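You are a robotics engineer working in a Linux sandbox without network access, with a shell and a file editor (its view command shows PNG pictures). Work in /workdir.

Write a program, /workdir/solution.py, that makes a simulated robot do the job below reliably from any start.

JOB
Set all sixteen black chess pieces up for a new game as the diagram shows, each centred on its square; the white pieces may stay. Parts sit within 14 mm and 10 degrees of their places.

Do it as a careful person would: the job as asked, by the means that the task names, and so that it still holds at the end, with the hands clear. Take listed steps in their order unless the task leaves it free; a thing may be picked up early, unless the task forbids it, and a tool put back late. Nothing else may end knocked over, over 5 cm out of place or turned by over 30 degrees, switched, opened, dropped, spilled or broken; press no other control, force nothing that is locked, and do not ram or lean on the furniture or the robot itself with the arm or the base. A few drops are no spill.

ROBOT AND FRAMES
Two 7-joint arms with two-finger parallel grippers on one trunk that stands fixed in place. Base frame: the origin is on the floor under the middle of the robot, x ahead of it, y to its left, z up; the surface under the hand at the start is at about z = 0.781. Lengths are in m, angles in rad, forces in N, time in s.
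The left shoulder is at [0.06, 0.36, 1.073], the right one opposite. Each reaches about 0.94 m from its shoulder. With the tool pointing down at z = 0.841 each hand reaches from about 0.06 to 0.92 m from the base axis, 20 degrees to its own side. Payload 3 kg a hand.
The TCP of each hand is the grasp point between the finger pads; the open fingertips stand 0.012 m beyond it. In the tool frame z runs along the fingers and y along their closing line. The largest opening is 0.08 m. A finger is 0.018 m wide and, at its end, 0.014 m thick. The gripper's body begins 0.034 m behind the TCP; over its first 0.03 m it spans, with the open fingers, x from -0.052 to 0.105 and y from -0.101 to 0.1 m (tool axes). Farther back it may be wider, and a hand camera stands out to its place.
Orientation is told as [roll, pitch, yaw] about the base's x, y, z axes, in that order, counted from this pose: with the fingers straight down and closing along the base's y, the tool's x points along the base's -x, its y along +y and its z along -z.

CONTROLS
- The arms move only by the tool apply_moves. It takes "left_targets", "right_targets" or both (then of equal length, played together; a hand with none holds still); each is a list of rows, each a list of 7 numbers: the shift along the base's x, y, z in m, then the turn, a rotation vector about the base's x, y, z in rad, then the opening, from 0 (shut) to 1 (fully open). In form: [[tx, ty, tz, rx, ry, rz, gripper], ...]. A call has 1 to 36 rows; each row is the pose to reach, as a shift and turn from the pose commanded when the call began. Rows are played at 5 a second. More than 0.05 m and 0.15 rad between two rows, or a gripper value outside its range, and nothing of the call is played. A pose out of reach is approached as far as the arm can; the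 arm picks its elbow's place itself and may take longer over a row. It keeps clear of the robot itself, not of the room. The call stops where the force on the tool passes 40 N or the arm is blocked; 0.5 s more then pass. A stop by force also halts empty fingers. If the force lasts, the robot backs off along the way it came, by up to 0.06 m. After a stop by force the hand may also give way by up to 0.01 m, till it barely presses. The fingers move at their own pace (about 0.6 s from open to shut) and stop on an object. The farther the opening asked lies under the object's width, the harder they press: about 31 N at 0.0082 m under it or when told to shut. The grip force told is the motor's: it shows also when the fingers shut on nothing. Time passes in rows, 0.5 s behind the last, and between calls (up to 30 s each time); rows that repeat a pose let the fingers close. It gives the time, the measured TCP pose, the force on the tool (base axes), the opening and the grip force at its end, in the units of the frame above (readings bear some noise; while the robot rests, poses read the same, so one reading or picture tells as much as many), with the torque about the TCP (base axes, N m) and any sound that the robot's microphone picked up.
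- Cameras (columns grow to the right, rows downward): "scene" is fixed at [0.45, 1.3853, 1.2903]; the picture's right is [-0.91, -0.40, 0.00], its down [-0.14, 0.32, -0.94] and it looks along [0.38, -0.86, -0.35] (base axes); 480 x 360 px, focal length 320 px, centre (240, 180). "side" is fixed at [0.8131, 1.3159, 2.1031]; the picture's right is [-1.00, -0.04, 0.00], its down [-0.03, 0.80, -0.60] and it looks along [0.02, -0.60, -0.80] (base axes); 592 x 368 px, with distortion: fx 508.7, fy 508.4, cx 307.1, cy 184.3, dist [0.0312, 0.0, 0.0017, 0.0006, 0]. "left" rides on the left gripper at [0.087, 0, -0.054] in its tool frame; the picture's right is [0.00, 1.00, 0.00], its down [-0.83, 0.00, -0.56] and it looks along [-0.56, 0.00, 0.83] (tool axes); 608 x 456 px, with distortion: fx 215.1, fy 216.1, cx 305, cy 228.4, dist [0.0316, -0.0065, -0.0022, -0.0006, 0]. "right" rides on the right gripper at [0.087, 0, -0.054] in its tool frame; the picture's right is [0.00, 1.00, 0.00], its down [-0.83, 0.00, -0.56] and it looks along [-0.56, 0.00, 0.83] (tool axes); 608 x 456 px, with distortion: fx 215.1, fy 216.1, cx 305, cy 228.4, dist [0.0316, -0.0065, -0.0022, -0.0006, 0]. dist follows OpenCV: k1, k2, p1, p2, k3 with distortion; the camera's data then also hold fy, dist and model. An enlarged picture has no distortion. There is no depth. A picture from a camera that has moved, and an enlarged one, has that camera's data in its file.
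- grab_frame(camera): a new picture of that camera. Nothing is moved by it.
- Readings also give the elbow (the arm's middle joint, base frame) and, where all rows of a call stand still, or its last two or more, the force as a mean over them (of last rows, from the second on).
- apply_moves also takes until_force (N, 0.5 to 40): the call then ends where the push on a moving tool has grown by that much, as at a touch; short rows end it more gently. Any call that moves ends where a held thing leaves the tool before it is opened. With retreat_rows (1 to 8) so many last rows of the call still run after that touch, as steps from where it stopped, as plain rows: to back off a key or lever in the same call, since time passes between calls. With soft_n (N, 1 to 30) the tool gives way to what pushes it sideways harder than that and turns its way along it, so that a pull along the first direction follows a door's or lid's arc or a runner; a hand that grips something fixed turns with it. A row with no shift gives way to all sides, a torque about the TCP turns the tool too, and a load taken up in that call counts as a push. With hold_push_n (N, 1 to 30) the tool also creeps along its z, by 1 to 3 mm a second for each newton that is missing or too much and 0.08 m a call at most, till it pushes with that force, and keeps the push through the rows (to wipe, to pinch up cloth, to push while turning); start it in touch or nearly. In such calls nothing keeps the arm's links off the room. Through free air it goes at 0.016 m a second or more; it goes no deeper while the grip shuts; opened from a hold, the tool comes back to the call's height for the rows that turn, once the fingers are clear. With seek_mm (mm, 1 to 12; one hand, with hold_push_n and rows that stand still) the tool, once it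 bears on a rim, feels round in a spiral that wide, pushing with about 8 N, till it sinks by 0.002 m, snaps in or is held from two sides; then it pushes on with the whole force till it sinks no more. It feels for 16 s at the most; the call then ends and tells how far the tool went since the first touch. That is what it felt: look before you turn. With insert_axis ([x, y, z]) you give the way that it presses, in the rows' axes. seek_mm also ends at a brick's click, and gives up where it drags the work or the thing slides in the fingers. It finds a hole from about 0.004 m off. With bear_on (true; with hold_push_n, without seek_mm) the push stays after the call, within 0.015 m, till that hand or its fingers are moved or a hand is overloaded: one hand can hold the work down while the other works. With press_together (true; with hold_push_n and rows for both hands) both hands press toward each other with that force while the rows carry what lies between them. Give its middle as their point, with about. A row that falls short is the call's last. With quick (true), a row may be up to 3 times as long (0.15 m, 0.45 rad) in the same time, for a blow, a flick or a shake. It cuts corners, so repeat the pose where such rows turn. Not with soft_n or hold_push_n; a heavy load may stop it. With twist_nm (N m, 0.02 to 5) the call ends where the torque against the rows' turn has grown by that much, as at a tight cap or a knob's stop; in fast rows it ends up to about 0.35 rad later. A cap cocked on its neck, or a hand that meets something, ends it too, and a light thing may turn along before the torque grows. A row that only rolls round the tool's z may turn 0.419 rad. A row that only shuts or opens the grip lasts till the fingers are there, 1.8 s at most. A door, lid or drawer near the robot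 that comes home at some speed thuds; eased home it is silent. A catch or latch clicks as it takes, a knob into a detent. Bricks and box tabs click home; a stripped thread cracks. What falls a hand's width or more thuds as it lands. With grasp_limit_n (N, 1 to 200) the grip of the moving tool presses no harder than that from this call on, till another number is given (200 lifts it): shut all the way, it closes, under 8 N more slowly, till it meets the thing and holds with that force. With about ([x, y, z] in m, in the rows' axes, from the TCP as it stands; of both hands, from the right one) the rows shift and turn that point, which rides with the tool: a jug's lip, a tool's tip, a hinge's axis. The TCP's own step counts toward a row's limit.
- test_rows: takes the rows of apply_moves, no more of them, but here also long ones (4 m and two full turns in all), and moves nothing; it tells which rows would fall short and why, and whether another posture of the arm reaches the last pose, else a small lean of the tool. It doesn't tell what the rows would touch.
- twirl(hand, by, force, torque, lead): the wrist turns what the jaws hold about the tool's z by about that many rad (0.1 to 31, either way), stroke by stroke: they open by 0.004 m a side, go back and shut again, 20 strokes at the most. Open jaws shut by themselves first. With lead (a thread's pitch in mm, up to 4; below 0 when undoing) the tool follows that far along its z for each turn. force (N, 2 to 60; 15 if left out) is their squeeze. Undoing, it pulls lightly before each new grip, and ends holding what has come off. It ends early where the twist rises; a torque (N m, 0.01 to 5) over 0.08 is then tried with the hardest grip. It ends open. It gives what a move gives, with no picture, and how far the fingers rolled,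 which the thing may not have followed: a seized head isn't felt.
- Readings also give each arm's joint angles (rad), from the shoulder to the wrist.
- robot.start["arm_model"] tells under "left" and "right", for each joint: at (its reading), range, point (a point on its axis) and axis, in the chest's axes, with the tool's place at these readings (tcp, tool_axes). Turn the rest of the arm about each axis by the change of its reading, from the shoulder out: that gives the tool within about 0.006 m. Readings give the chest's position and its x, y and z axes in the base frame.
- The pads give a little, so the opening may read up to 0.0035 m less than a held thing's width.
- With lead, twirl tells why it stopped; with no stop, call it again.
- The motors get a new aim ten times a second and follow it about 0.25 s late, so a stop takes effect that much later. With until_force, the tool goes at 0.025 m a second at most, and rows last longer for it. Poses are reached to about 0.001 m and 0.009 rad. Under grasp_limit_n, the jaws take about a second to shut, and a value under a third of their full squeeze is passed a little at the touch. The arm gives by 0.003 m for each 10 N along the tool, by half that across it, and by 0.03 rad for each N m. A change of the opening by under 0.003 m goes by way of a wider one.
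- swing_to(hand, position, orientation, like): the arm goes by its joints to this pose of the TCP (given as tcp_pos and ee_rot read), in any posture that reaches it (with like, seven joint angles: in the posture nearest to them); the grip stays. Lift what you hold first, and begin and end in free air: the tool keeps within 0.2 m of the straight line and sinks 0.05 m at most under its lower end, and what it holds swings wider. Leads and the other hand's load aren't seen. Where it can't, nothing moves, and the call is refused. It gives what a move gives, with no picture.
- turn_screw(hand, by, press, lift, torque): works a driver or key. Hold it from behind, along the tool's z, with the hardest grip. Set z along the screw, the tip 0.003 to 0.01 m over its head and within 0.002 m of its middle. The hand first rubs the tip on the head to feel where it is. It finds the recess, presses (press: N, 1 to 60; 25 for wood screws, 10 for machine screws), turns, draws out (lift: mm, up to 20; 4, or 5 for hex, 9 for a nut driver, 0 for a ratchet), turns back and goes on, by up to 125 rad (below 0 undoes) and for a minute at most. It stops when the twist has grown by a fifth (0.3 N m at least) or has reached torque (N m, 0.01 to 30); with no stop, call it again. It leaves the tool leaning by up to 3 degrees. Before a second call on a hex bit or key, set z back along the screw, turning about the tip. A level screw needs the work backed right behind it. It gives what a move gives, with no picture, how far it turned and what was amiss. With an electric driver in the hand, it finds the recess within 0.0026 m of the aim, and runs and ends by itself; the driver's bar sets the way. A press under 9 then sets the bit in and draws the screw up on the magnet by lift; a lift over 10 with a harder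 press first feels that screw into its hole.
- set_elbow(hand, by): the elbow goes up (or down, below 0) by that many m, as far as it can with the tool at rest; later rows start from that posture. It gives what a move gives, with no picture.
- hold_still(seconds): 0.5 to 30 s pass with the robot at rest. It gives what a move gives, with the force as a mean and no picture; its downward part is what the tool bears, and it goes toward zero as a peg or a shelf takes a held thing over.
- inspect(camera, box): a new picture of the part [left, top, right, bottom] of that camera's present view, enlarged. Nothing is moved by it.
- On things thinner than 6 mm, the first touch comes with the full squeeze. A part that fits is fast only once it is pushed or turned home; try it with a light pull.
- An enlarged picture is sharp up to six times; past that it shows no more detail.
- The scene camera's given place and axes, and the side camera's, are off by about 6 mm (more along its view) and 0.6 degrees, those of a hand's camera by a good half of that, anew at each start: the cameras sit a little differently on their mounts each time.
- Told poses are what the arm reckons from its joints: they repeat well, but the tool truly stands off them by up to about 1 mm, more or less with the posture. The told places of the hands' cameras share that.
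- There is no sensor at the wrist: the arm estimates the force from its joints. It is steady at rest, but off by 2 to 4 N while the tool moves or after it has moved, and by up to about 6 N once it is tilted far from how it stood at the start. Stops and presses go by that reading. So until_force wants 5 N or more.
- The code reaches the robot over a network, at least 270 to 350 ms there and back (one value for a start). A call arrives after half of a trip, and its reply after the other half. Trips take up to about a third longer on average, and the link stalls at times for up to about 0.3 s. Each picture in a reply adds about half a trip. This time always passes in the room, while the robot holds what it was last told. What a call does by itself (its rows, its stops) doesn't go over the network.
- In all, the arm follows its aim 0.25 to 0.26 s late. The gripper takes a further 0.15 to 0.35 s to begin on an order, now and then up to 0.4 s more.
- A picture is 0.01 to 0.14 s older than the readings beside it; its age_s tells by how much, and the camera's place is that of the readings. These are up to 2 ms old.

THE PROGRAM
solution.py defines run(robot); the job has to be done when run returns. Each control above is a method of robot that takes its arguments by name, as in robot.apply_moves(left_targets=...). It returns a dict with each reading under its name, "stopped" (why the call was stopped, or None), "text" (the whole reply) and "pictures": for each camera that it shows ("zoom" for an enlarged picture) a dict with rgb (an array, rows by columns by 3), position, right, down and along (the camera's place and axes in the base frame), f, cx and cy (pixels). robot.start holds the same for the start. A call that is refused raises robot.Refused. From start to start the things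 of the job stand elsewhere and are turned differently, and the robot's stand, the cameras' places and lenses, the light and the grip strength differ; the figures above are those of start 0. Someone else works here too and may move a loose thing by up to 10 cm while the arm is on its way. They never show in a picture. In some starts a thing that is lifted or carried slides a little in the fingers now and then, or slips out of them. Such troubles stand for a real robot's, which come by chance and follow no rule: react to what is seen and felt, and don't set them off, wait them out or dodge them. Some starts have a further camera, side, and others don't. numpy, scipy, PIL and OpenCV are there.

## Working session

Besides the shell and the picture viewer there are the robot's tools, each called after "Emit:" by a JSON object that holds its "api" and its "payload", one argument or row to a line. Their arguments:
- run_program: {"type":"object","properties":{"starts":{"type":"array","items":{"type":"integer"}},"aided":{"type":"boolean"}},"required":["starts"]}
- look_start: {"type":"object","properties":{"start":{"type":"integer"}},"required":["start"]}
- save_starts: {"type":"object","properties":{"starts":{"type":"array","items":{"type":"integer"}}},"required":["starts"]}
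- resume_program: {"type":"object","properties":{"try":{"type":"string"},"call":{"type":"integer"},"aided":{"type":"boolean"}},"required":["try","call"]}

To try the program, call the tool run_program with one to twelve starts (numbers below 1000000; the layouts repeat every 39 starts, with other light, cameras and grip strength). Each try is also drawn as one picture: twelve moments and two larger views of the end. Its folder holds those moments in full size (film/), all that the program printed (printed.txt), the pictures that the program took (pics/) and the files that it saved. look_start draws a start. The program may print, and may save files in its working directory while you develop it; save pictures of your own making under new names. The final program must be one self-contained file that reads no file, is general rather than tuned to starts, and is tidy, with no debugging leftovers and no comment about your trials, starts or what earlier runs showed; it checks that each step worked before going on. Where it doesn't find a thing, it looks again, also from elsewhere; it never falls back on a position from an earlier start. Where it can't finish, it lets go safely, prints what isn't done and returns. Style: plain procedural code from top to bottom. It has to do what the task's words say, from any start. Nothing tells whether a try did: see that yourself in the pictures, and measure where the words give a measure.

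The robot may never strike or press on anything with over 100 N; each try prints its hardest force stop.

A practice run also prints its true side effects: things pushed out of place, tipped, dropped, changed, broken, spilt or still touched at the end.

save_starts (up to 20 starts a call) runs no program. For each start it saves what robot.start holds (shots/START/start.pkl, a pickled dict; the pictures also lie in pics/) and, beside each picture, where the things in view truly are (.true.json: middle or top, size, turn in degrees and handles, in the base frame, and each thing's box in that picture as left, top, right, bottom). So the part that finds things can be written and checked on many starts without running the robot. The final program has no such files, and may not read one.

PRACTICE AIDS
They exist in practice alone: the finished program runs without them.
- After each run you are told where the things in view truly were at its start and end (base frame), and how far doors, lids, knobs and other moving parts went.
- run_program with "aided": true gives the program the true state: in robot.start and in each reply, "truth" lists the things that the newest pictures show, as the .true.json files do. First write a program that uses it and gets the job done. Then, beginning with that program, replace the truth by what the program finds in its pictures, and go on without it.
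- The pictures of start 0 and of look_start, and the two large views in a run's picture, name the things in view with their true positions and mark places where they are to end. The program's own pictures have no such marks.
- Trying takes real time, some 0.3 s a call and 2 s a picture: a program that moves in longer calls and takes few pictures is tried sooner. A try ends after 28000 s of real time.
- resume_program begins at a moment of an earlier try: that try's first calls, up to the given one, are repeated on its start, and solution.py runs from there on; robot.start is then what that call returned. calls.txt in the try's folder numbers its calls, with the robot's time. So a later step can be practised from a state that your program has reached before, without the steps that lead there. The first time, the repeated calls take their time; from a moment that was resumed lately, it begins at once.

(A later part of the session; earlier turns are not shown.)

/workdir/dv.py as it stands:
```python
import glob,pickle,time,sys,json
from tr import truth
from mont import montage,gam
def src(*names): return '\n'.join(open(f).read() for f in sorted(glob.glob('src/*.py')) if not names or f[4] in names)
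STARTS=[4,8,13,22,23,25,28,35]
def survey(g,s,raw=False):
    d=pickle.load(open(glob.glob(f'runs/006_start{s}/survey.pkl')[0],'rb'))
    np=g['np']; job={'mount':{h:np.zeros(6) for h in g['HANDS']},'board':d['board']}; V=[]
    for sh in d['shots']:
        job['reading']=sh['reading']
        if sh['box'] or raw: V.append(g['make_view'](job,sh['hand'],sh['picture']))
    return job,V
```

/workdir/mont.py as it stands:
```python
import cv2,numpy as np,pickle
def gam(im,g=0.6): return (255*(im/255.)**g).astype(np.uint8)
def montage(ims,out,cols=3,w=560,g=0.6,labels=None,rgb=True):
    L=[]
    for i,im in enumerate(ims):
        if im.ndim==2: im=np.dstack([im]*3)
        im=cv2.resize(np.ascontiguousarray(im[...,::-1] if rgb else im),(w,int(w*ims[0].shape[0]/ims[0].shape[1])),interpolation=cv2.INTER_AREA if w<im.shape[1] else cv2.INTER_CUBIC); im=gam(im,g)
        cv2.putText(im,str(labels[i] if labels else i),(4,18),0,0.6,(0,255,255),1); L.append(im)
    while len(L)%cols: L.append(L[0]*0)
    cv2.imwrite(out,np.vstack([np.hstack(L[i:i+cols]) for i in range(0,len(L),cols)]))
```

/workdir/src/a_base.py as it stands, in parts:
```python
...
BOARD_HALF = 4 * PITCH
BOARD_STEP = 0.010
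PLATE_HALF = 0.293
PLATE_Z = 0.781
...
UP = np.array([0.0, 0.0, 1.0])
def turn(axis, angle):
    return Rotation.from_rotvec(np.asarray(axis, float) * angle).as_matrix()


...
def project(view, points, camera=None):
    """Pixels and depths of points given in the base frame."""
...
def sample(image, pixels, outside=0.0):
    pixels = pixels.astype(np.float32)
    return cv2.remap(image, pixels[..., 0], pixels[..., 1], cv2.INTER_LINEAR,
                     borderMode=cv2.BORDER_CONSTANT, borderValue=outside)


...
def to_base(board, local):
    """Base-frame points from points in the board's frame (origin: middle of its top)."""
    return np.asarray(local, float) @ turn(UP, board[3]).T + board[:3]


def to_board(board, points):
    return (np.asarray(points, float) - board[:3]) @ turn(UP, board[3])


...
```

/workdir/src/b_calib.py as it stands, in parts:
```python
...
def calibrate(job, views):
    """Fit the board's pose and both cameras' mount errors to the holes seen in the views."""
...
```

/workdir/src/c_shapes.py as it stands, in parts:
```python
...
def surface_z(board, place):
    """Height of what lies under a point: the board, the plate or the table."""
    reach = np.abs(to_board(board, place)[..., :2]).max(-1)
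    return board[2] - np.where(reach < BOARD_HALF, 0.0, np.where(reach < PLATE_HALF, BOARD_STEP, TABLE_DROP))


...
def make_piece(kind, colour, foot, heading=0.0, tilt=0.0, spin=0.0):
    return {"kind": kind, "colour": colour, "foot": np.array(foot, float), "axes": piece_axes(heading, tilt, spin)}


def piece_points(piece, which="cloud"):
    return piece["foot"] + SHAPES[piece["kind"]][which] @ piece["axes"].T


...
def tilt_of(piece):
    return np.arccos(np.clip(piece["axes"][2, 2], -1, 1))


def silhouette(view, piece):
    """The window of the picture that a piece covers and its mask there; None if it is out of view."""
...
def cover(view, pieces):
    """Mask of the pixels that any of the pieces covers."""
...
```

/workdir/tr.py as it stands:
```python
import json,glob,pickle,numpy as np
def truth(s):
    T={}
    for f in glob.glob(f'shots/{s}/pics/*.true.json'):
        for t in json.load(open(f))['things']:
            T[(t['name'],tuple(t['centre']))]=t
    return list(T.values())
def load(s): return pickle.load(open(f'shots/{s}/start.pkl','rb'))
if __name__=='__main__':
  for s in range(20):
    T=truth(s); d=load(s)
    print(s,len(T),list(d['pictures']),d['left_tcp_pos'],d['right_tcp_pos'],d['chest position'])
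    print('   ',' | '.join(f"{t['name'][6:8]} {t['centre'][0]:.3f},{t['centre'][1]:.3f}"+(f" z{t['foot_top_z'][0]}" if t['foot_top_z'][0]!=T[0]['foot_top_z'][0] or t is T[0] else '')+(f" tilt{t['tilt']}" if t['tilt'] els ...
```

View /workdir/v/a.png

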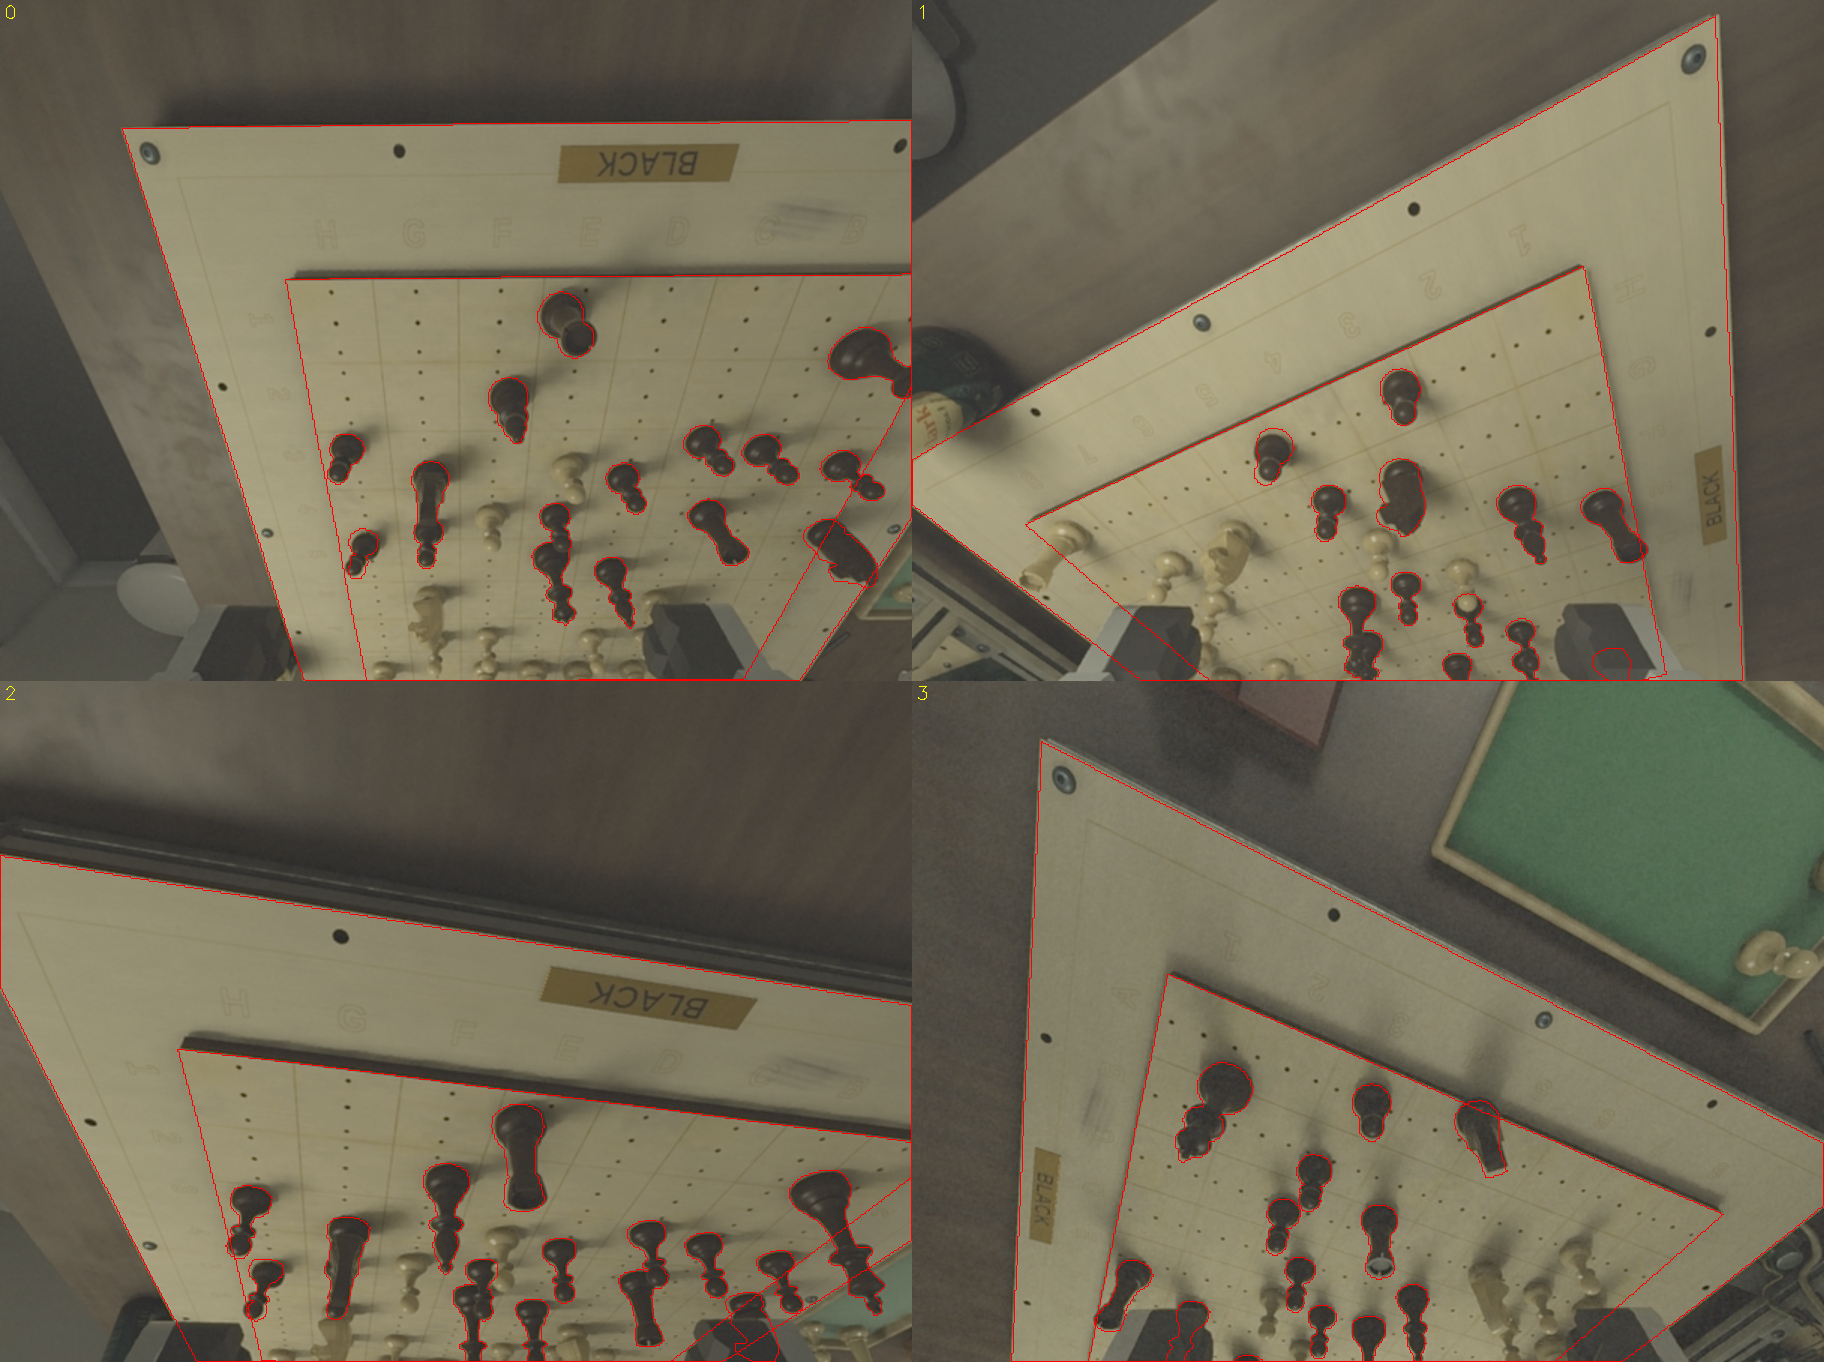

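```bash
cd /workdir; sed -i 's/^PLATE_HALF = 0.293/PLATE_HALF = 0.2945/' src/a_base.py; cat > src/d_detect.py <<'E'


def ground_points(view, board, drop):
    """Board-frame x and y of the point that each pixel shows on a level plane below the board's top."""
    place, axes = view["camera"]
    height, width = view["free"].shape
    v, u = np.mgrid[:height, :width].astype(np.float32)
    rays = np.stack([(u - view["cx"]) / view["fx"], (v - view["cy"]) / view["fy"], np.ones_like(u)], -1)
    rays = rays @ (axes @ turn(UP, board[3]))
    eye = to_board(board, place)
    length = (eye[2] + drop) / np.maximum(-rays[..., 2], 1e-3)
    return eye[0] + length * rays[..., 0], eye[1] + length * rays[..., 1]


def against_backdrop(levels, mask):
    """Log colours relative to a smooth backdrop, fitted to the lighter of the masked pixels."""
    height, width = mask.shape
    v, u = np.mgrid[-1:1:height * 1j, -1:1:width * 1j].astype(np.float32)
    terms = np.stack([u ** i * v ** j for i in range(4) for j in range(4 - i)], -1)
    rows, values = terms[::4, ::4][mask[::4, ::4]], levels[::4, ::4][mask[::4, ::4]]
    keep = values.mean(1) > np.percentile(values.mean(1), 70) - 0.5
    for limit in (0.25, 0.15, 0.08, 0.06):
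        weights = np.linalg.lstsq(rows[keep], values[keep], rcond=1e-4)[0]
        keep = (values - rows @ weights).mean(1) > -limit
    return levels - terms @ weights


def add_evidence(view, board):
    """Per colour, how much each pixel speaks for a piece (+1) or for bare plywood (-1); 0 where it can't tell."""
    top = np.maximum(*np.abs(ground_points(view, board, 0.0)))
    x, y = ground_points(view, board, BOARD_STEP)
    low = np.maximum(np.abs(x), np.abs(y))
    plywood = view["free"] & (low < PLATE_HALF - 0.003)
    view["black"], view["white"] = np.zeros((2, *plywood.shape), np.float32)
    if plywood.sum() < 4000:
        return
    colours = against_backdrop(np.log(cv2.GaussianBlur(view["rgb"].astype(np.float32), (0, 0), 0.8) + 2), plywood)
    light = colours.mean(2)
    yellow = cv2.GaussianBlur((colours[..., 0] + colours[..., 1]) / 2 - colours[..., 2], (0, 0), 0.8)
    black = np.clip((-light - 2 * yellow - 0.85) / 0.3, -1, 1)
    white = np.clip((yellow - 0.08 * light - 0.095) / 0.05, -1, 1)
    rim = (top > BOARD_HALF - 0.002) & (low < BOARD_HALF + 0.003)
    label = (x < -0.255) & (np.abs(y) < 0.06)
    near_black = cv2.dilate((black > 0).astype(np.uint8), np.ones((5, 5))) > 0
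    view["black"] = np.where(plywood & ~(rim & (black > 0)) & (white < 0.5), black, 0).astype(np.float32)
    view["white"] = np.where(plywood & ~rim & ~label & ~near_black, white, 0).astype(np.float32)


def unexplained(views, pieces, colour):
    """The evidence for a colour that the given pieces don't account for."""
    return [view[colour] * (1 - cover(view, pieces)) for view in views]


def pixel_area(view, place):
    """Square millimetres that one pixel spans at a place."""
    return (1000 * (place - view["camera"][0]) @ view["camera"][1][2] / view["fx"]) ** 2


def support(views, maps, piece, absolute=False):
    """The evidence under a piece's silhouettes, in square millimetres."""
    total = 0.0
    for view, evidence in zip(views, maps):
        shown = silhouette(view, piece)
        if shown:
            patch = evidence[shown[0]]
            weight = view.get("weight") or pixel_area(view, piece["foot"])
            total += weight * float(np.vdot(np.abs(patch) if absolute else patch, shown[1]))
    return total


def purity(views, maps, piece):
    return support(views, maps, piece) / (support(views, maps, piece, True) + 20)


def nudged(piece, way, amount):
    """The piece shifted along a base axis (0-2), turned about one (3-5) or spun about its own (6)."""
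    if way < 3:
        return dict(piece, foot=piece["foot"] + amount * np.eye(3)[way])
    height = SHAPES[piece["kind"]]["height"]
    pivot = piece["foot"] + 0.35 * height * piece["axes"][:, 2]
    if way == 6:
        spin = turn(piece["axes"][:, 2], amount / 0.012)
    else:
        spin = turn(np.eye(3)[way - 3], amount / (0.45 * height))
    return dict(piece, foot=pivot + spin @ (piece["foot"] - pivot), axes=spin @ piece["axes"])


def refine(views, maps, piece, ways, steps=(0.003, 0.0015, 0.0007)):
    """Climb to the pose with the most support; gives the piece and its support."""
    views = [dict(view, weight=pixel_area(view, piece["foot"])) for view in views]
    ways = tuple(ways) + ((6,) if piece["kind"] == "knight" else ())
    best = support(views, maps, piece)
    for step in steps:
        for _ in range(6):
            before = best
            for way in ways:
                for sign in (1, -1):
                    trial = nudged(piece, way, sign * step)
                    gain = support(views, maps, trial)
                    if gain > best:
                        piece, best = trial, gain
                        break
            if best == before:
                break
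    return piece, best


def standing_fits(views, maps, board, seed, colour, kinds):
    fits = {}
    for kind in kinds:
        spins = np.arange(8) * np.pi / 4 if kind == "knight" else [0.0]
        trials = [make_piece(kind, colour, seed, spin=spin) for spin in spins]
        trials.sort(key=lambda trial: -support(views, maps, trial))
        fits[kind] = max((refine(views, maps, trial, (0, 1), (0.003, 0.0015)) for trial in trials[:2]),
                         key=lambda fit: fit[1])
        if kind == "pawn":
            seed = fits[kind][0]["foot"]
    return fits


def lying_piece(board, kind, colour, place, along, heading, spin):
    """A piece on its side, with the point `along` its axis above the given place."""
    piece = make_piece(kind, colour, (0, 0, 0), heading, np.radians(LYING_TILT[kind]), spin)
    piece["foot"] = place - along * piece["axes"][:, 2]
    piece["foot"][2] += surface_z(board, place) - piece_points(piece, "points")[:, 2].min()
    return piece


def lying_fits(views, maps, board, seed, colour, kinds):
    fits = {}
    for kind in kinds:
        spins = np.radians([90, -90, 0]) if kind == "knight" else [0.0]
        spots = (0.006, 0.45 * SHAPES[kind]["height"], 0.8 * SHAPES[kind]["height"])
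        trials = [lying_piece(board, kind, colour, seed, along, heading, spin)
                  for along in spots for heading in np.arange(16) * np.pi / 8 for spin in spins]
        trials.sort(key=lambda trial: -support(views, maps, trial))
        rough = max((refine(views, maps, trial, (0, 1, 5), (0.005, 0.0025)) for trial in trials[:3]),
                    key=lambda fit: fit[1])
        fits[kind] = refine(views, maps, rough[0], range(6), (0.002, 0.001))
    return fits


def fits_at(views, maps, board, seed, colour, kinds=KINDS):
    """For each kind, the pose near a place that best explains the evidence, with its support."""
    fits = standing_fits(views, maps, board, seed, colour, kinds)
    piece = max(fits.values(), key=lambda fit: fit[1])[0]
    if purity(views, maps, piece) < (0.7 if colour == "black" else 0.35):
        for kind, fit in lying_fits(views, maps, board, seed, colour, kinds).items():
            fits[kind] = max(fits[kind], fit, key=lambda fit: fit[1])
    return fits


def seed_places(views, maps, board, far):
    """Places where the views agree that something of a piece is just above the ground, best first."""
    xs, ys = np.arange(-PLATE_HALF, far, 0.002), np.arange(-PLATE_HALF, PLATE_HALF, 0.002)
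    grid = to_base(board, np.stack([*np.meshgrid(xs, ys, indexing="ij"), np.zeros((len(xs), len(ys)))], -1))
    grid[..., 2] = surface_z(board, grid)
    votes = np.array([sample(evidence, project(view, grid + 0.007 * UP)[0]) for view, evidence in zip(views, maps)])
    score = cv2.GaussianBlur(votes.sum(0) / (np.abs(votes).sum(0) + 0.7), (0, 0), 2.5)
    peaks = (score == cv2.dilate(score, np.ones((9, 9)))) & (score > 0.15)
    return grid[peaks][np.argsort(-score[peaks])]


def find_pieces(views, board, colour, known, far):
    """The pieces of a colour that the views show besides the known ones, each with its fits by kind."""
    found, tried = [], []
    for _ in range(2):
        maps = unexplained(views, known + [piece for piece, _ in found], colour)
        for seed in seed_places(views, maps, board, far):
            if any(np.linalg.norm(seed - other) < 0.005 for other in tried):
                continue
            tried.append(seed)
            probe = make_piece("pawn", colour, seed)
            if support(views, maps, probe, True) < 400 or purity(views, maps, probe) < -0.35:
                continue
            fits = fits_at(views, maps, board, seed, colour)
            piece, gain = max(fits.values(), key=lambda fit: fit[1])
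            if gain > 450 and purity(views, maps, piece) > 0.35:
                found.append((piece, fits))
                maps = [evidence * (1 - cover(view, [piece])) for view, evidence in zip(views, maps)]
    return found
E
cat >> dv.py <<'E'
def overlay(g,v,P,scale=1.5):
    np,cv2=g['np'],g['cv2']
    im=cv2.resize(gam(v['rgb']),None,fx=scale,fy=scale)
    for p in P:
        m=g['cover'](v,[p]); cs,_=cv2.findContours(cv2.resize(m,None,fx=scale,fy=scale,interpolation=0),cv2.RETR_LIST,cv2.CHAIN_APPROX_NONE)
        cv2.drawContours(im,cs,-1,(255,0,0) if p['colour']=='black' else (0,120,255),1)
        u=g['project'](v,p['foot'])[0]*scale
        if abs(u).max()<3000: cv2.putText(im,'N' if p['kind']=='knight' else p['kind'][0].upper(),(int(u[0]),int(u[1])),0,0.45,(0,255,0),1)
    return im
def compare(g,P,T):
    np=g['np']; out=[]; worst=0
    for t in T:
        d=[np.linalg.norm(g['piece_middle'](p)-t['centre']) for p in P]; p=P[int(np.argmin(d))]; e=min(d)*1000; tl=np.degrees(g['tilt_of'](p))
        yaw=np.degrees(np.arctan2(p['axes'][1,0],p['axes'][0,0])); dy=(yaw-t['yaw']+180)%360-180
        if p['kind']!=t['name'][6:] or e>2.5 or abs(tl-t['tilt'])>3 or t['tilt']>5 or (p['kind']=='knight' and abs(dy)>5): out.append(f"{t['name'][6:]}->{p['kind']} e{e:.1f} tilt{t['tilt']}/{tl:.0f}"+(f" dyaw{dy:.0f}" if p['kind']=='knight' else ''))
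        else: worst=max(worst,e)
    return f'n{len(P)} worst {worst:.1f} '+' | '.join(out)
E
cat > t5.py <<'E'
from dv import *
exec(src('a','b','c','d'))
np.set_printoptions(suppress=True,linewidth=200,precision=3)
for s in map(int,sys.argv[1:]):
    job,V=survey(globals(),s); calibrate(job,V); b=job['board']; t=time.time()
    for v in V: add_evidence(v,b)
    t1=time.time(); F=find_pieces(V,b,'black',[],PLATE_HALF); P=[p for p,_ in F]; t2=time.time()
    W=find_pieces(V,b,'white',P,0.165); t3=time.time()
    print(s,compare(globals(),P,truth(s)),'t',round(t1-t,1),round(t2-t1,1),round(t3-t2,1))
    mg=lambda F:[(p['kind'][:2],round(sorted(f[1] for f in fs.values())[-2]/max(f[1] for f in fs.values()),2)) for p,fs in F]
    print('   purity',np.array([purity(V,[v['black'] for v in V],p) for p in P]).round(2),'second',[m for m in mg(F) if m[1]>0.9])
    print('   white',[(p['kind'],(to_board(b,p['foot'])[:2]*1000).round().astype(int).tolist(),int(np.degrees(tilt_of(p))),round(float(purity(V,[v['white'] for v in V],p)),2)) for p,_ in W])
    montage([overlay(globals(),V[k],P+[p for p,_ in W]) for k in (0,1,4,5)],f'v/det{s}.png',2,912,g=1)
E
(python3 t5.py 4 8 13 22 > v/o1.txt 2>&1 &  python3 t5.py 23 25 28 35 > v/o2.txt 2>&1; wait); cat v/o1.txt v/o2.txt
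```

```text
4 n18 worst 2.5 knight->knight e2.4 tilt0/0 dyaw57 | king->king e1.2 tilt97/97 | knight->knight e3.5 tilt0/0 dyaw-6 | pawn->pawn e1.8 tilt99/104 | pawn->pawn e3.2 tilt0/0 t 2.0 6.6 1.3
   purity [0.74 0.83 0.72 0.87 0.8  0.73 0.78 0.82 0.77 0.74 0.88 0.76 0.74 0.71 0.64 0.7  0.92 0.87] second [('ro', np.float64(0.93)), ('bi', np.float64(0.94)), ('ro', np.float64(0.97)), ('qu', np.float64(0.92)), ('kn', np.float64(0.91)), ('ki', np.float64(1.0)), ('ro', np.float64(0.97))]
   white [('knight', [83, 82], 0, 0.85), ('knight', [71, -153], 0, 0.85), ('pawn', [-27, -82], 0, 0.54), ('pawn', [138, -133], 0, 0.66), ('pawn', [-76, -22], 0, 0.6), ('pawn', [134, 134], 0, 0.52), ('pawn', [134, -80], 0, 0.57), ('pawn', [136, 29], 0, 0.53)]
8 n16 worst 2.0 knight->knight e2.9 tilt0/0 dyaw-9 | knight->knight e2.3 tilt0/0 dyaw-6 t 1.2 4.8 1.2
   purity [0.82 0.87 0.86 0.87 0.74 0.86 0.71 0.76 0.73 0.75 0.7  0.74 0.71 0.79 0.72 0.71] second [('qu', np.float64(0.91)), ('ki', np.float64(0.99)), ('ro', np.float64(0.96)), ('ro', np.float64(0.93)), ('bi', np.float64(0.96)), ('kn', np.float64(0.93))]
   white [('knight', [82, 82], 0, 0.86), ('knight', [75, -120], 0, 0.82), ('pawn', [138, -133], 0, 0.82), ('pawn', [137, 82], 0, 0.83), ('pawn', [-76, -22], 0, 0.66), ('pawn', [-27, -82], 0, 0.54), ('pawn', [134, -80], 0, 0.53), ('pawn', [135, 135], 0, 0.49), ('pawn', [136, 29], 0, 0.53)]
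13 n16 worst 2.4 knight->knight e6.2 tilt92/93 dyaw-39 | queen->queen e2.7 tilt0/0 | knight->knight e5.2 tilt0/0 dyaw-2 | pawn->pawn e2.9 tilt0/0 | pawn->pawn e3.4 tilt0/0 t 1.8 5.1 1.1
   purity [0.84 0.75 0.76 0.76 0.82 0.82 0.81 0.96 0.75 0.8  0.77 0.73 0.76 0.7  0.7  0.64] second [('ki', np.float64(0.98)), ('qu', np.float64(0.94)), ('bi', np.float64(0.95)), ('ro', np.float64(0.94)), ('kn', np.float64(0.94)), ('ro', np.float64(0.94))]
   white [('knight', [83, 82], 0, 0.87), ('knight', [76, -139], 0, 0.85), ('pawn', [135, 81], 0, 0.87), ('pawn', [138, -133], 0, 0.77), ('pawn', [-75, -23], 0, 0.64), ('pawn', [-27, -82], 0, 0.56), ('pawn', [135, 136], 0, 0.57), ('pawn', [136, 29], 0, 0.58), ('pawn', [135, -80], 0, 0.5)]
22 n17 worst 2.5 rook->rook e2.6 tilt0/0 | knight->knight e1.4 tilt0/0 dyaw-18 | king->king e1.8 tilt97/98 | knight->knight e1.7 tilt0/0 dyaw179 | rook->rook e2.6 tilt0/0 | pawn->pawn e3.6 tilt99/104 | pawn->pawn e3.0 tilt0/0 | pawn->pawn e2.6 tilt0/0 | pawn->pawn e2.8 tilt0/0 | pawn->pawn e3.2 tilt99/99 t 1.5 8.7 1.4
   purity [0.79 0.81 0.77 0.84 0.77 0.88 0.78 0.79 0.76 0.71 0.75 0.72 0.73 0.65 0.9  0.87 0.91] second [('bi', np.float64(0.93)), ('kn', np.float64(0.94)), ('ro', np.float64(0.96)), ('ro', np.float64(0.94)), ('qu', np.float64(0.91)), ('kn', np.float64(0.92)), ('ki', np.float64(1.0))]
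   white [('knight', [80, -120], 0, 0.85), ('pawn', [137, -133], 0, 0.82), ('knight', [81, 82], 0, 0.89), ('pawn', [-76, -22], 0, 0.7), ('pawn', [-28, -82], 0, 0.64), ('pawn', [136, 29], 0, 0.68), ('pawn', [134, -80], 0, 0.64), ('pawn', [134, 134], 0, 0.63)]
23 n16 worst 2.4 rook->rook e2.6 tilt0/0 | knight->knight e4.1 tilt99/93 dyaw-175 | bishop->pawn e11.2 tilt0/0 | queen->queen e2.7 tilt0/0 | king->king e2.6 tilt0/0 | knight->knight e4.3 tilt0/0 dyaw-1 | rook->rook e2.6 tilt0/0 | pawn->pawn e3.2 tilt0/0 | pawn->pawn e3.1 tilt0/0 | pawn->pawn e2.7 tilt0/0 | pawn->pawn e3.1 tilt0/0 | pawn->pawn e5.5 tilt99/104 t 1.6 13.4 0.9
   purity [0.73 0.78 0.73 0.8  0.87 0.86 0.81 0.94 0.72 0.71 0.66 0.66 0.62 0.66 0.87 0.64] second [('qu', np.float64(0.94)), ('kn', np.float64(0.96)), ('ro', np.float64(0.95)), ('ro', np.float64(0.98)), ('pa', np.float64(0.94)), ('ki', np.float64(1.0))]
   white [('knight', [82, 82], 0, 0.87), ('knight', [65, -132], 0, 0.84), ('pawn', [135, -134], 0, 0.72), ('pawn', [-76, -23], 0, 0.64), ('pawn', [-28, -82], 0, 0.54), ('pawn', [135, -80], 0, 0.56), ('pawn', [136, 28], 0, 0.51), ('pawn', [134, 134], 0, 0.45)]
25 n18 worst 2.5 knight->knight e2.1 tilt0/0 dyaw7 | king->king e3.2 tilt108/102 | knight->knight e2.7 tilt0/0 dyaw17 | rook->rook e1.4 tilt95/95 | pawn->pawn e3.4 tilt0/0 | pawn->pawn e4.2 tilt99/99 t 1.0 10.1 1.2
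   purity [0.78 0.94 0.78 0.74 0.86 0.77 0.78 0.82 0.79 0.76 0.72 0.73 0.79 0.75 0.68 0.68 0.87 0.95] second [('qu', np.float64(0.94)), ('ki', np.float64(0.96)), ('bi', np.float64(0.92)), ('ro', np.float64(0.95)), ('kn', np.float64(0.97)), ('ro', np.float64(0.95))]
   white [('knight', [81, 82], 0, 0.86), ('knight', [78, -122], 0, 0.82), ('pawn', [137, -133], 0, 0.82), ('pawn', [-76, -23], 0, 0.67), ('pawn', [136, 80], 0, 0.87), ('pawn', [-27, -82], 0, 0.59), ('pawn', [134, -80], 0, 0.54), ('pawn', [136, 29], 0, 0.61), ('pawn', [134, 134], 0, 0.47)]
28 n16 worst 2.1 knight->knight e1.9 tilt0/0 dyaw15 | bishop->pawn e10.2 tilt0/0 | king->queen e4.6 tilt0/0 | knight->knight e4.6 tilt0/0 dyaw-2 | pawn->pawn e1.5 tilt12/0 | pawn->pawn e2.2 tilt99/102 t 1.6 5.7 2.8
   purity [0.91 0.78 0.85 0.82 0.77 0.89 0.84 0.79 0.76 0.7  0.75 0.71 0.73 0.74 0.63 0.89] second [('qu', np.float64(1.0)), ('qu', np.float64(0.93)), ('ro', np.float64(0.93)), ('kn', np.float64(0.93)), ('ro', np.float64(0.95)), ('pa', np.float64(1.0))]
   white [('knight', [82, 82], 0, 0.79), ('knight', [84, -151], 0, 0.83), ('pawn', [138, -133], 0, 0.65), ('pawn', [-76, -22], 0, 0.59), ('pawn', [-27, -82], 0, 0.48), ('pawn', [134, 134], 0, 0.4), ('pawn', [138, 29], 0, 0.51), ('pawn', [135, -80], 0, 0.43)]
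35 n16 worst 2.5 knight->knight e3.1 tilt0/0 dyaw-1 | queen->queen e3.3 tilt0/0 | knight->knight e3.1 tilt0/0 dyaw-3 | rook->rook e2.5 tilt0/0 | pawn->pawn e2.6 tilt14/0 | pawn->pawn e2.8 tilt0/0 | pawn->pawn e3.3 tilt0/0 t 0.7 5.1 1.1
   purity [0.81 0.86 0.74 0.74 0.86 0.84 0.86 0.75 0.73 0.73 0.54 0.75 0.76 0.76 0.73 0.69] second [('qu', np.float64(0.93)), ('ki', np.float64(0.99)), ('ro', np.float64(0.95)), ('bi', np.float64(0.98)), ('kn', np.float64(0.93)), ('ro', np.float64(0.93)), ('kn', np.float64(0.96))]
   white [('knight', [83, 82], 0, 0.82), ('knight', [72, -137], 0, 0.83), ('pawn', [137, -134], 0, 0.76), ('pawn', [-76, -22], 0, 0.62), ('pawn', [-27, -82], 0, 0.53), ('pawn', [135, -80], 0, 0.56), ('pawn', [136, 134], 0, 0.46), ('pawn', [136, 28], 0, 0.55)]
```

```bash
cd /workdir; ls; ls src runs; wc -l src/*; cat src/a_base.py
```

```text
cal0.py
cal9.npy
dv.py
exlib.py
mont.py
ortho.py
pics
prof.py
runs
shots
solution.py
src
start0
t1.py
t2.py
t3.py
t4.py
t5.py
tr.py
v
view.py
runs:
002_start1
004_start3
005_start9
006_start13
006_start22
006_start23
006_start25
006_start28
006_start35
006_start4
006_start8

src:
a_base.py
b_calib.py
c_shapes.py
d_detect.py
  160 src/a_base.py
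   70 src/b_calib.py
  111 src/c_shapes.py
  181 src/d_detect.py
  522 total
import itertools

import cv2
import numpy as np
from scipy.optimize import least_squares, linear_sum_assignment
from scipy.spatial import cKDTree
from scipy.spatial.transform import Rotation

PITCH = 0.054
HOLE_STEP = 0.01965
BOARD_HALF = 4 * PITCH
BOARD_STEP = 0.010
PLATE_HALF = 0.2945
PLATE_Z = 0.781
TABLE_DROP = 0.041

HANDS = ("right", "left")
SIDE = {"right": -1.0, "left": 1.0}
TOOL_DOWN = np.diag([-1.0, 1.0, -1.0])
MAX_GAP = 0.08
UP = np.array([0.0, 0.0, 1.0])


def turn(axis, angle):
    return Rotation.from_rotvec(np.asarray(axis, float) * angle).as_matrix()


def tool_axes(yaw, lean=0.0):
    """Tool axes for a heading; a positive lean swings the fingers out along that heading."""
    return turn(UP, yaw) @ turn([0, -1, 0], lean) @ TOOL_DOWN


def hand_boxes(gap):
    """The hand as boxes in the tool frame, each given by its low and its high corner."""
    g = 500 * gap
    boxes = [[-20, -102, -64, 20, 102, -34], [-32, -106, -125, 32, 104, -64],
             [-53, -18, -85, -26, 18, -46], [73, -14, -84, 111, 14, -49],
             [28, -6, -100, 75, 6, -70], [-46, -46, -260, 46, 46, -105],
             [-9, g, -6, 9, g + 15, 12], [-10, g + 5, -15, 10, g + 21, -6], [-11, g + 9, -34, 11, g + 27, -15],
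             [-9, -g - 15, -6, 9, -g, 12], [-10, -g - 21, -15, 10, -g - 5, -6], [-11, -g - 27, -34, 11, -g - 9, -15]]
    return np.array(boxes, float).reshape(-1, 2, 3) / 1000


def box_corners(box):
    return np.array(list(itertools.product(*box.T)))


def tool_pose(job, hand):
    reading = job["reading"]
    axes = Rotation.from_euler("xyz", reading[hand + "_ee_rot"]).as_matrix() @ TOOL_DOWN
    return np.array(reading[hand + "_tcp_pos"], float), axes


def finger_gap(job, hand):
    return job["reading"][hand + "_finger_gap"]


def rows_through(job, hand, poses, gap, step):
    """Rows that lead straight from the present pose through the given poses."""
    start, start_axes = tool_pose(job, hand)
    place, axes, rows = start, start_axes, []
    for goal, goal_axes in poses:
        spin = Rotation.from_matrix(goal_axes @ axes.T).as_rotvec()
        count = int(max(1, np.ceil(np.linalg.norm(goal - place) / step), np.ceil(np.linalg.norm(spin) / 0.13)))
        for share in np.arange(1, count + 1) / count:
            rotvec = Rotation.from_matrix(turn(spin, share) @ axes @ start_axes.T).as_rotvec()
            shift = place + share * (goal - place) - start
            rows.append([*shift.tolist(), *rotvec.tolist(), min(1.0, gap / MAX_GAP)])
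        place, axes = goal, goal_axes
    return rows


def move(job, hand, place, axes, gap, step=0.045):
    rows = rows_through(job, hand, [(np.asarray(place, float), axes)], gap, step)
    job["reading"] = job["robot"].apply_moves(**{hand + "_targets": rows[:36]})


def camera_of(view, mount):
    """Place and axes (rows: right, down, along) of a view's camera, corrected for its mount."""
    return view["position"] + mount[:3] @ view["axes"], turn(mount[3:], -1.0) @ view["axes"]


def project(view, points, camera=None):
    """Pixels and depths of points given in the base frame."""
    place, axes = camera or view["camera"]
    local = (points - place) @ axes.T
    depth = np.maximum(local[..., 2], 1e-3)
    x, y = local[..., 0] / depth, local[..., 1] / depth
    if view["dist"] is not None:
        k1, k2, p1, p2, k3 = view["dist"]
        r2 = np.minimum(x * x + y * y, 4.0)
        scale = 1 + r2 * (k1 + r2 * (k2 + r2 * k3))
        x, y = (x * scale + 2 * p1 * x * y + p2 * (r2 + 2 * x * x),
                y * scale + 2 * p2 * x * y + p1 * (r2 + 2 * y * y))
    return np.stack([view["fx"] * x + view["cx"], view["fy"] * y + view["cy"]], -1), depth


def make_view(job, hand, picture):
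    """A hand camera's picture with its geometry and the mask of what the hand leaves free."""
    view = {"hand": hand, "rgb": np.asarray(picture["rgb"]), "position": np.array(picture["position"], float),
            "axes": np.array([picture["right"], picture["down"], picture["along"]], float),
            "fx": picture["f"], "fy": picture.get("fy", picture["f"]),
            "cx": picture["cx"], "cy": picture["cy"], "dist": picture.get("dist")}
    view["camera"] = camera_of(view, job["mount"][hand])
    view["tool"] = place, axes = tool_pose(job, hand)
    hidden = np.zeros(view["rgb"].shape[:2], np.uint8)
    boxes = hand_boxes(finger_gap(job, hand))
    for box in boxes[[0, 6, 7, 8, 9, 10, 11]]:
        grown = box + np.array([[-0.004], [0.004]])
        pixels, _ = project(view, place + box_corners(grown) @ axes.T)
        cv2.fillConvexPoly(hidden, cv2.convexHull(np.clip(pixels, -9000, 9000).astype(np.int32)), 1)
    view["free"] = hidden == 0
    return view


def sample(image, pixels, outside=0.0):
    pixels = pixels.astype(np.float32)
    return cv2.remap(image, pixels[..., 0], pixels[..., 1], cv2.INTER_LINEAR,
                     borderMode=cv2.BORDER_CONSTANT, borderValue=outside)


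def log_brightness(view):
    return np.log(view["rgb"].astype(np.float32).mean(2) + 5)


def to_base(board, local):
    """Base-frame points from points in the board's frame (origin: middle of its top)."""
    return np.asarray(local, float) @ turn(UP, board[3]).T + board[:3]


def to_board(board, points):
    return (np.asarray(points, float) - board[:3]) @ turn(UP, board[3])


def find_plate(views):
    """Coarse pose of the pale square plate under the board, and the contrast along its edges."""
    cell, reach = 0.003, 130
    xs, ys = np.arange(0.2, 1.45, cell), np.arange(-0.75, 0.75, cell)
    ground = np.stack([*np.meshgrid(xs, ys, indexing="ij"), np.full((len(xs), len(ys)), PLATE_Z)], -1)
    images = [np.where(view["free"], log_brightness(view), np.nan).astype(np.float32) for view in views]
    slopes = []
    for normal in 0.004 * np.eye(3)[:2]:
        steps = np.array([sample(image, project(view, ground + normal)[0], np.nan)
                          - sample(image, project(view, ground - normal)[0], np.nan)
                          for view, image in zip(views, images)])
        seen = np.maximum(np.isfinite(steps).sum(0), 1)
        slopes.append((np.nansum(np.clip(steps, -0.5, 0.5), 0) / seen).astype(np.float32))
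    best = (0.0, None)
    for yaw in np.radians(np.arange(-15, 15.1, 1.0)):
        axes, score = turn(UP, yaw).T, 0.0
        for k in (0, 1):
            kernel = np.zeros((2 * reach + 1, 2 * reach + 1), np.float32)
            for sign in (1, -1):
                edge = PLATE_HALF * (sign * axes[k] + np.linspace(-1, 1, 200)[:, None] * axes[1 - k])
                np.add.at(kernel, tuple(np.round(edge[:, :2] / cell).astype(int).T + reach), -sign / 800)
            score = score + cv2.filter2D(slopes[k], -1, kernel, borderType=cv2.BORDER_CONSTANT)
        i, j = np.unravel_index(np.argmax(score), score.shape)
        if score[i, j] > best[0]:
            best = (float(score[i, j]), np.array([xs[i], ys[j], PLATE_Z + BOARD_STEP, yaw]))
    return best
```

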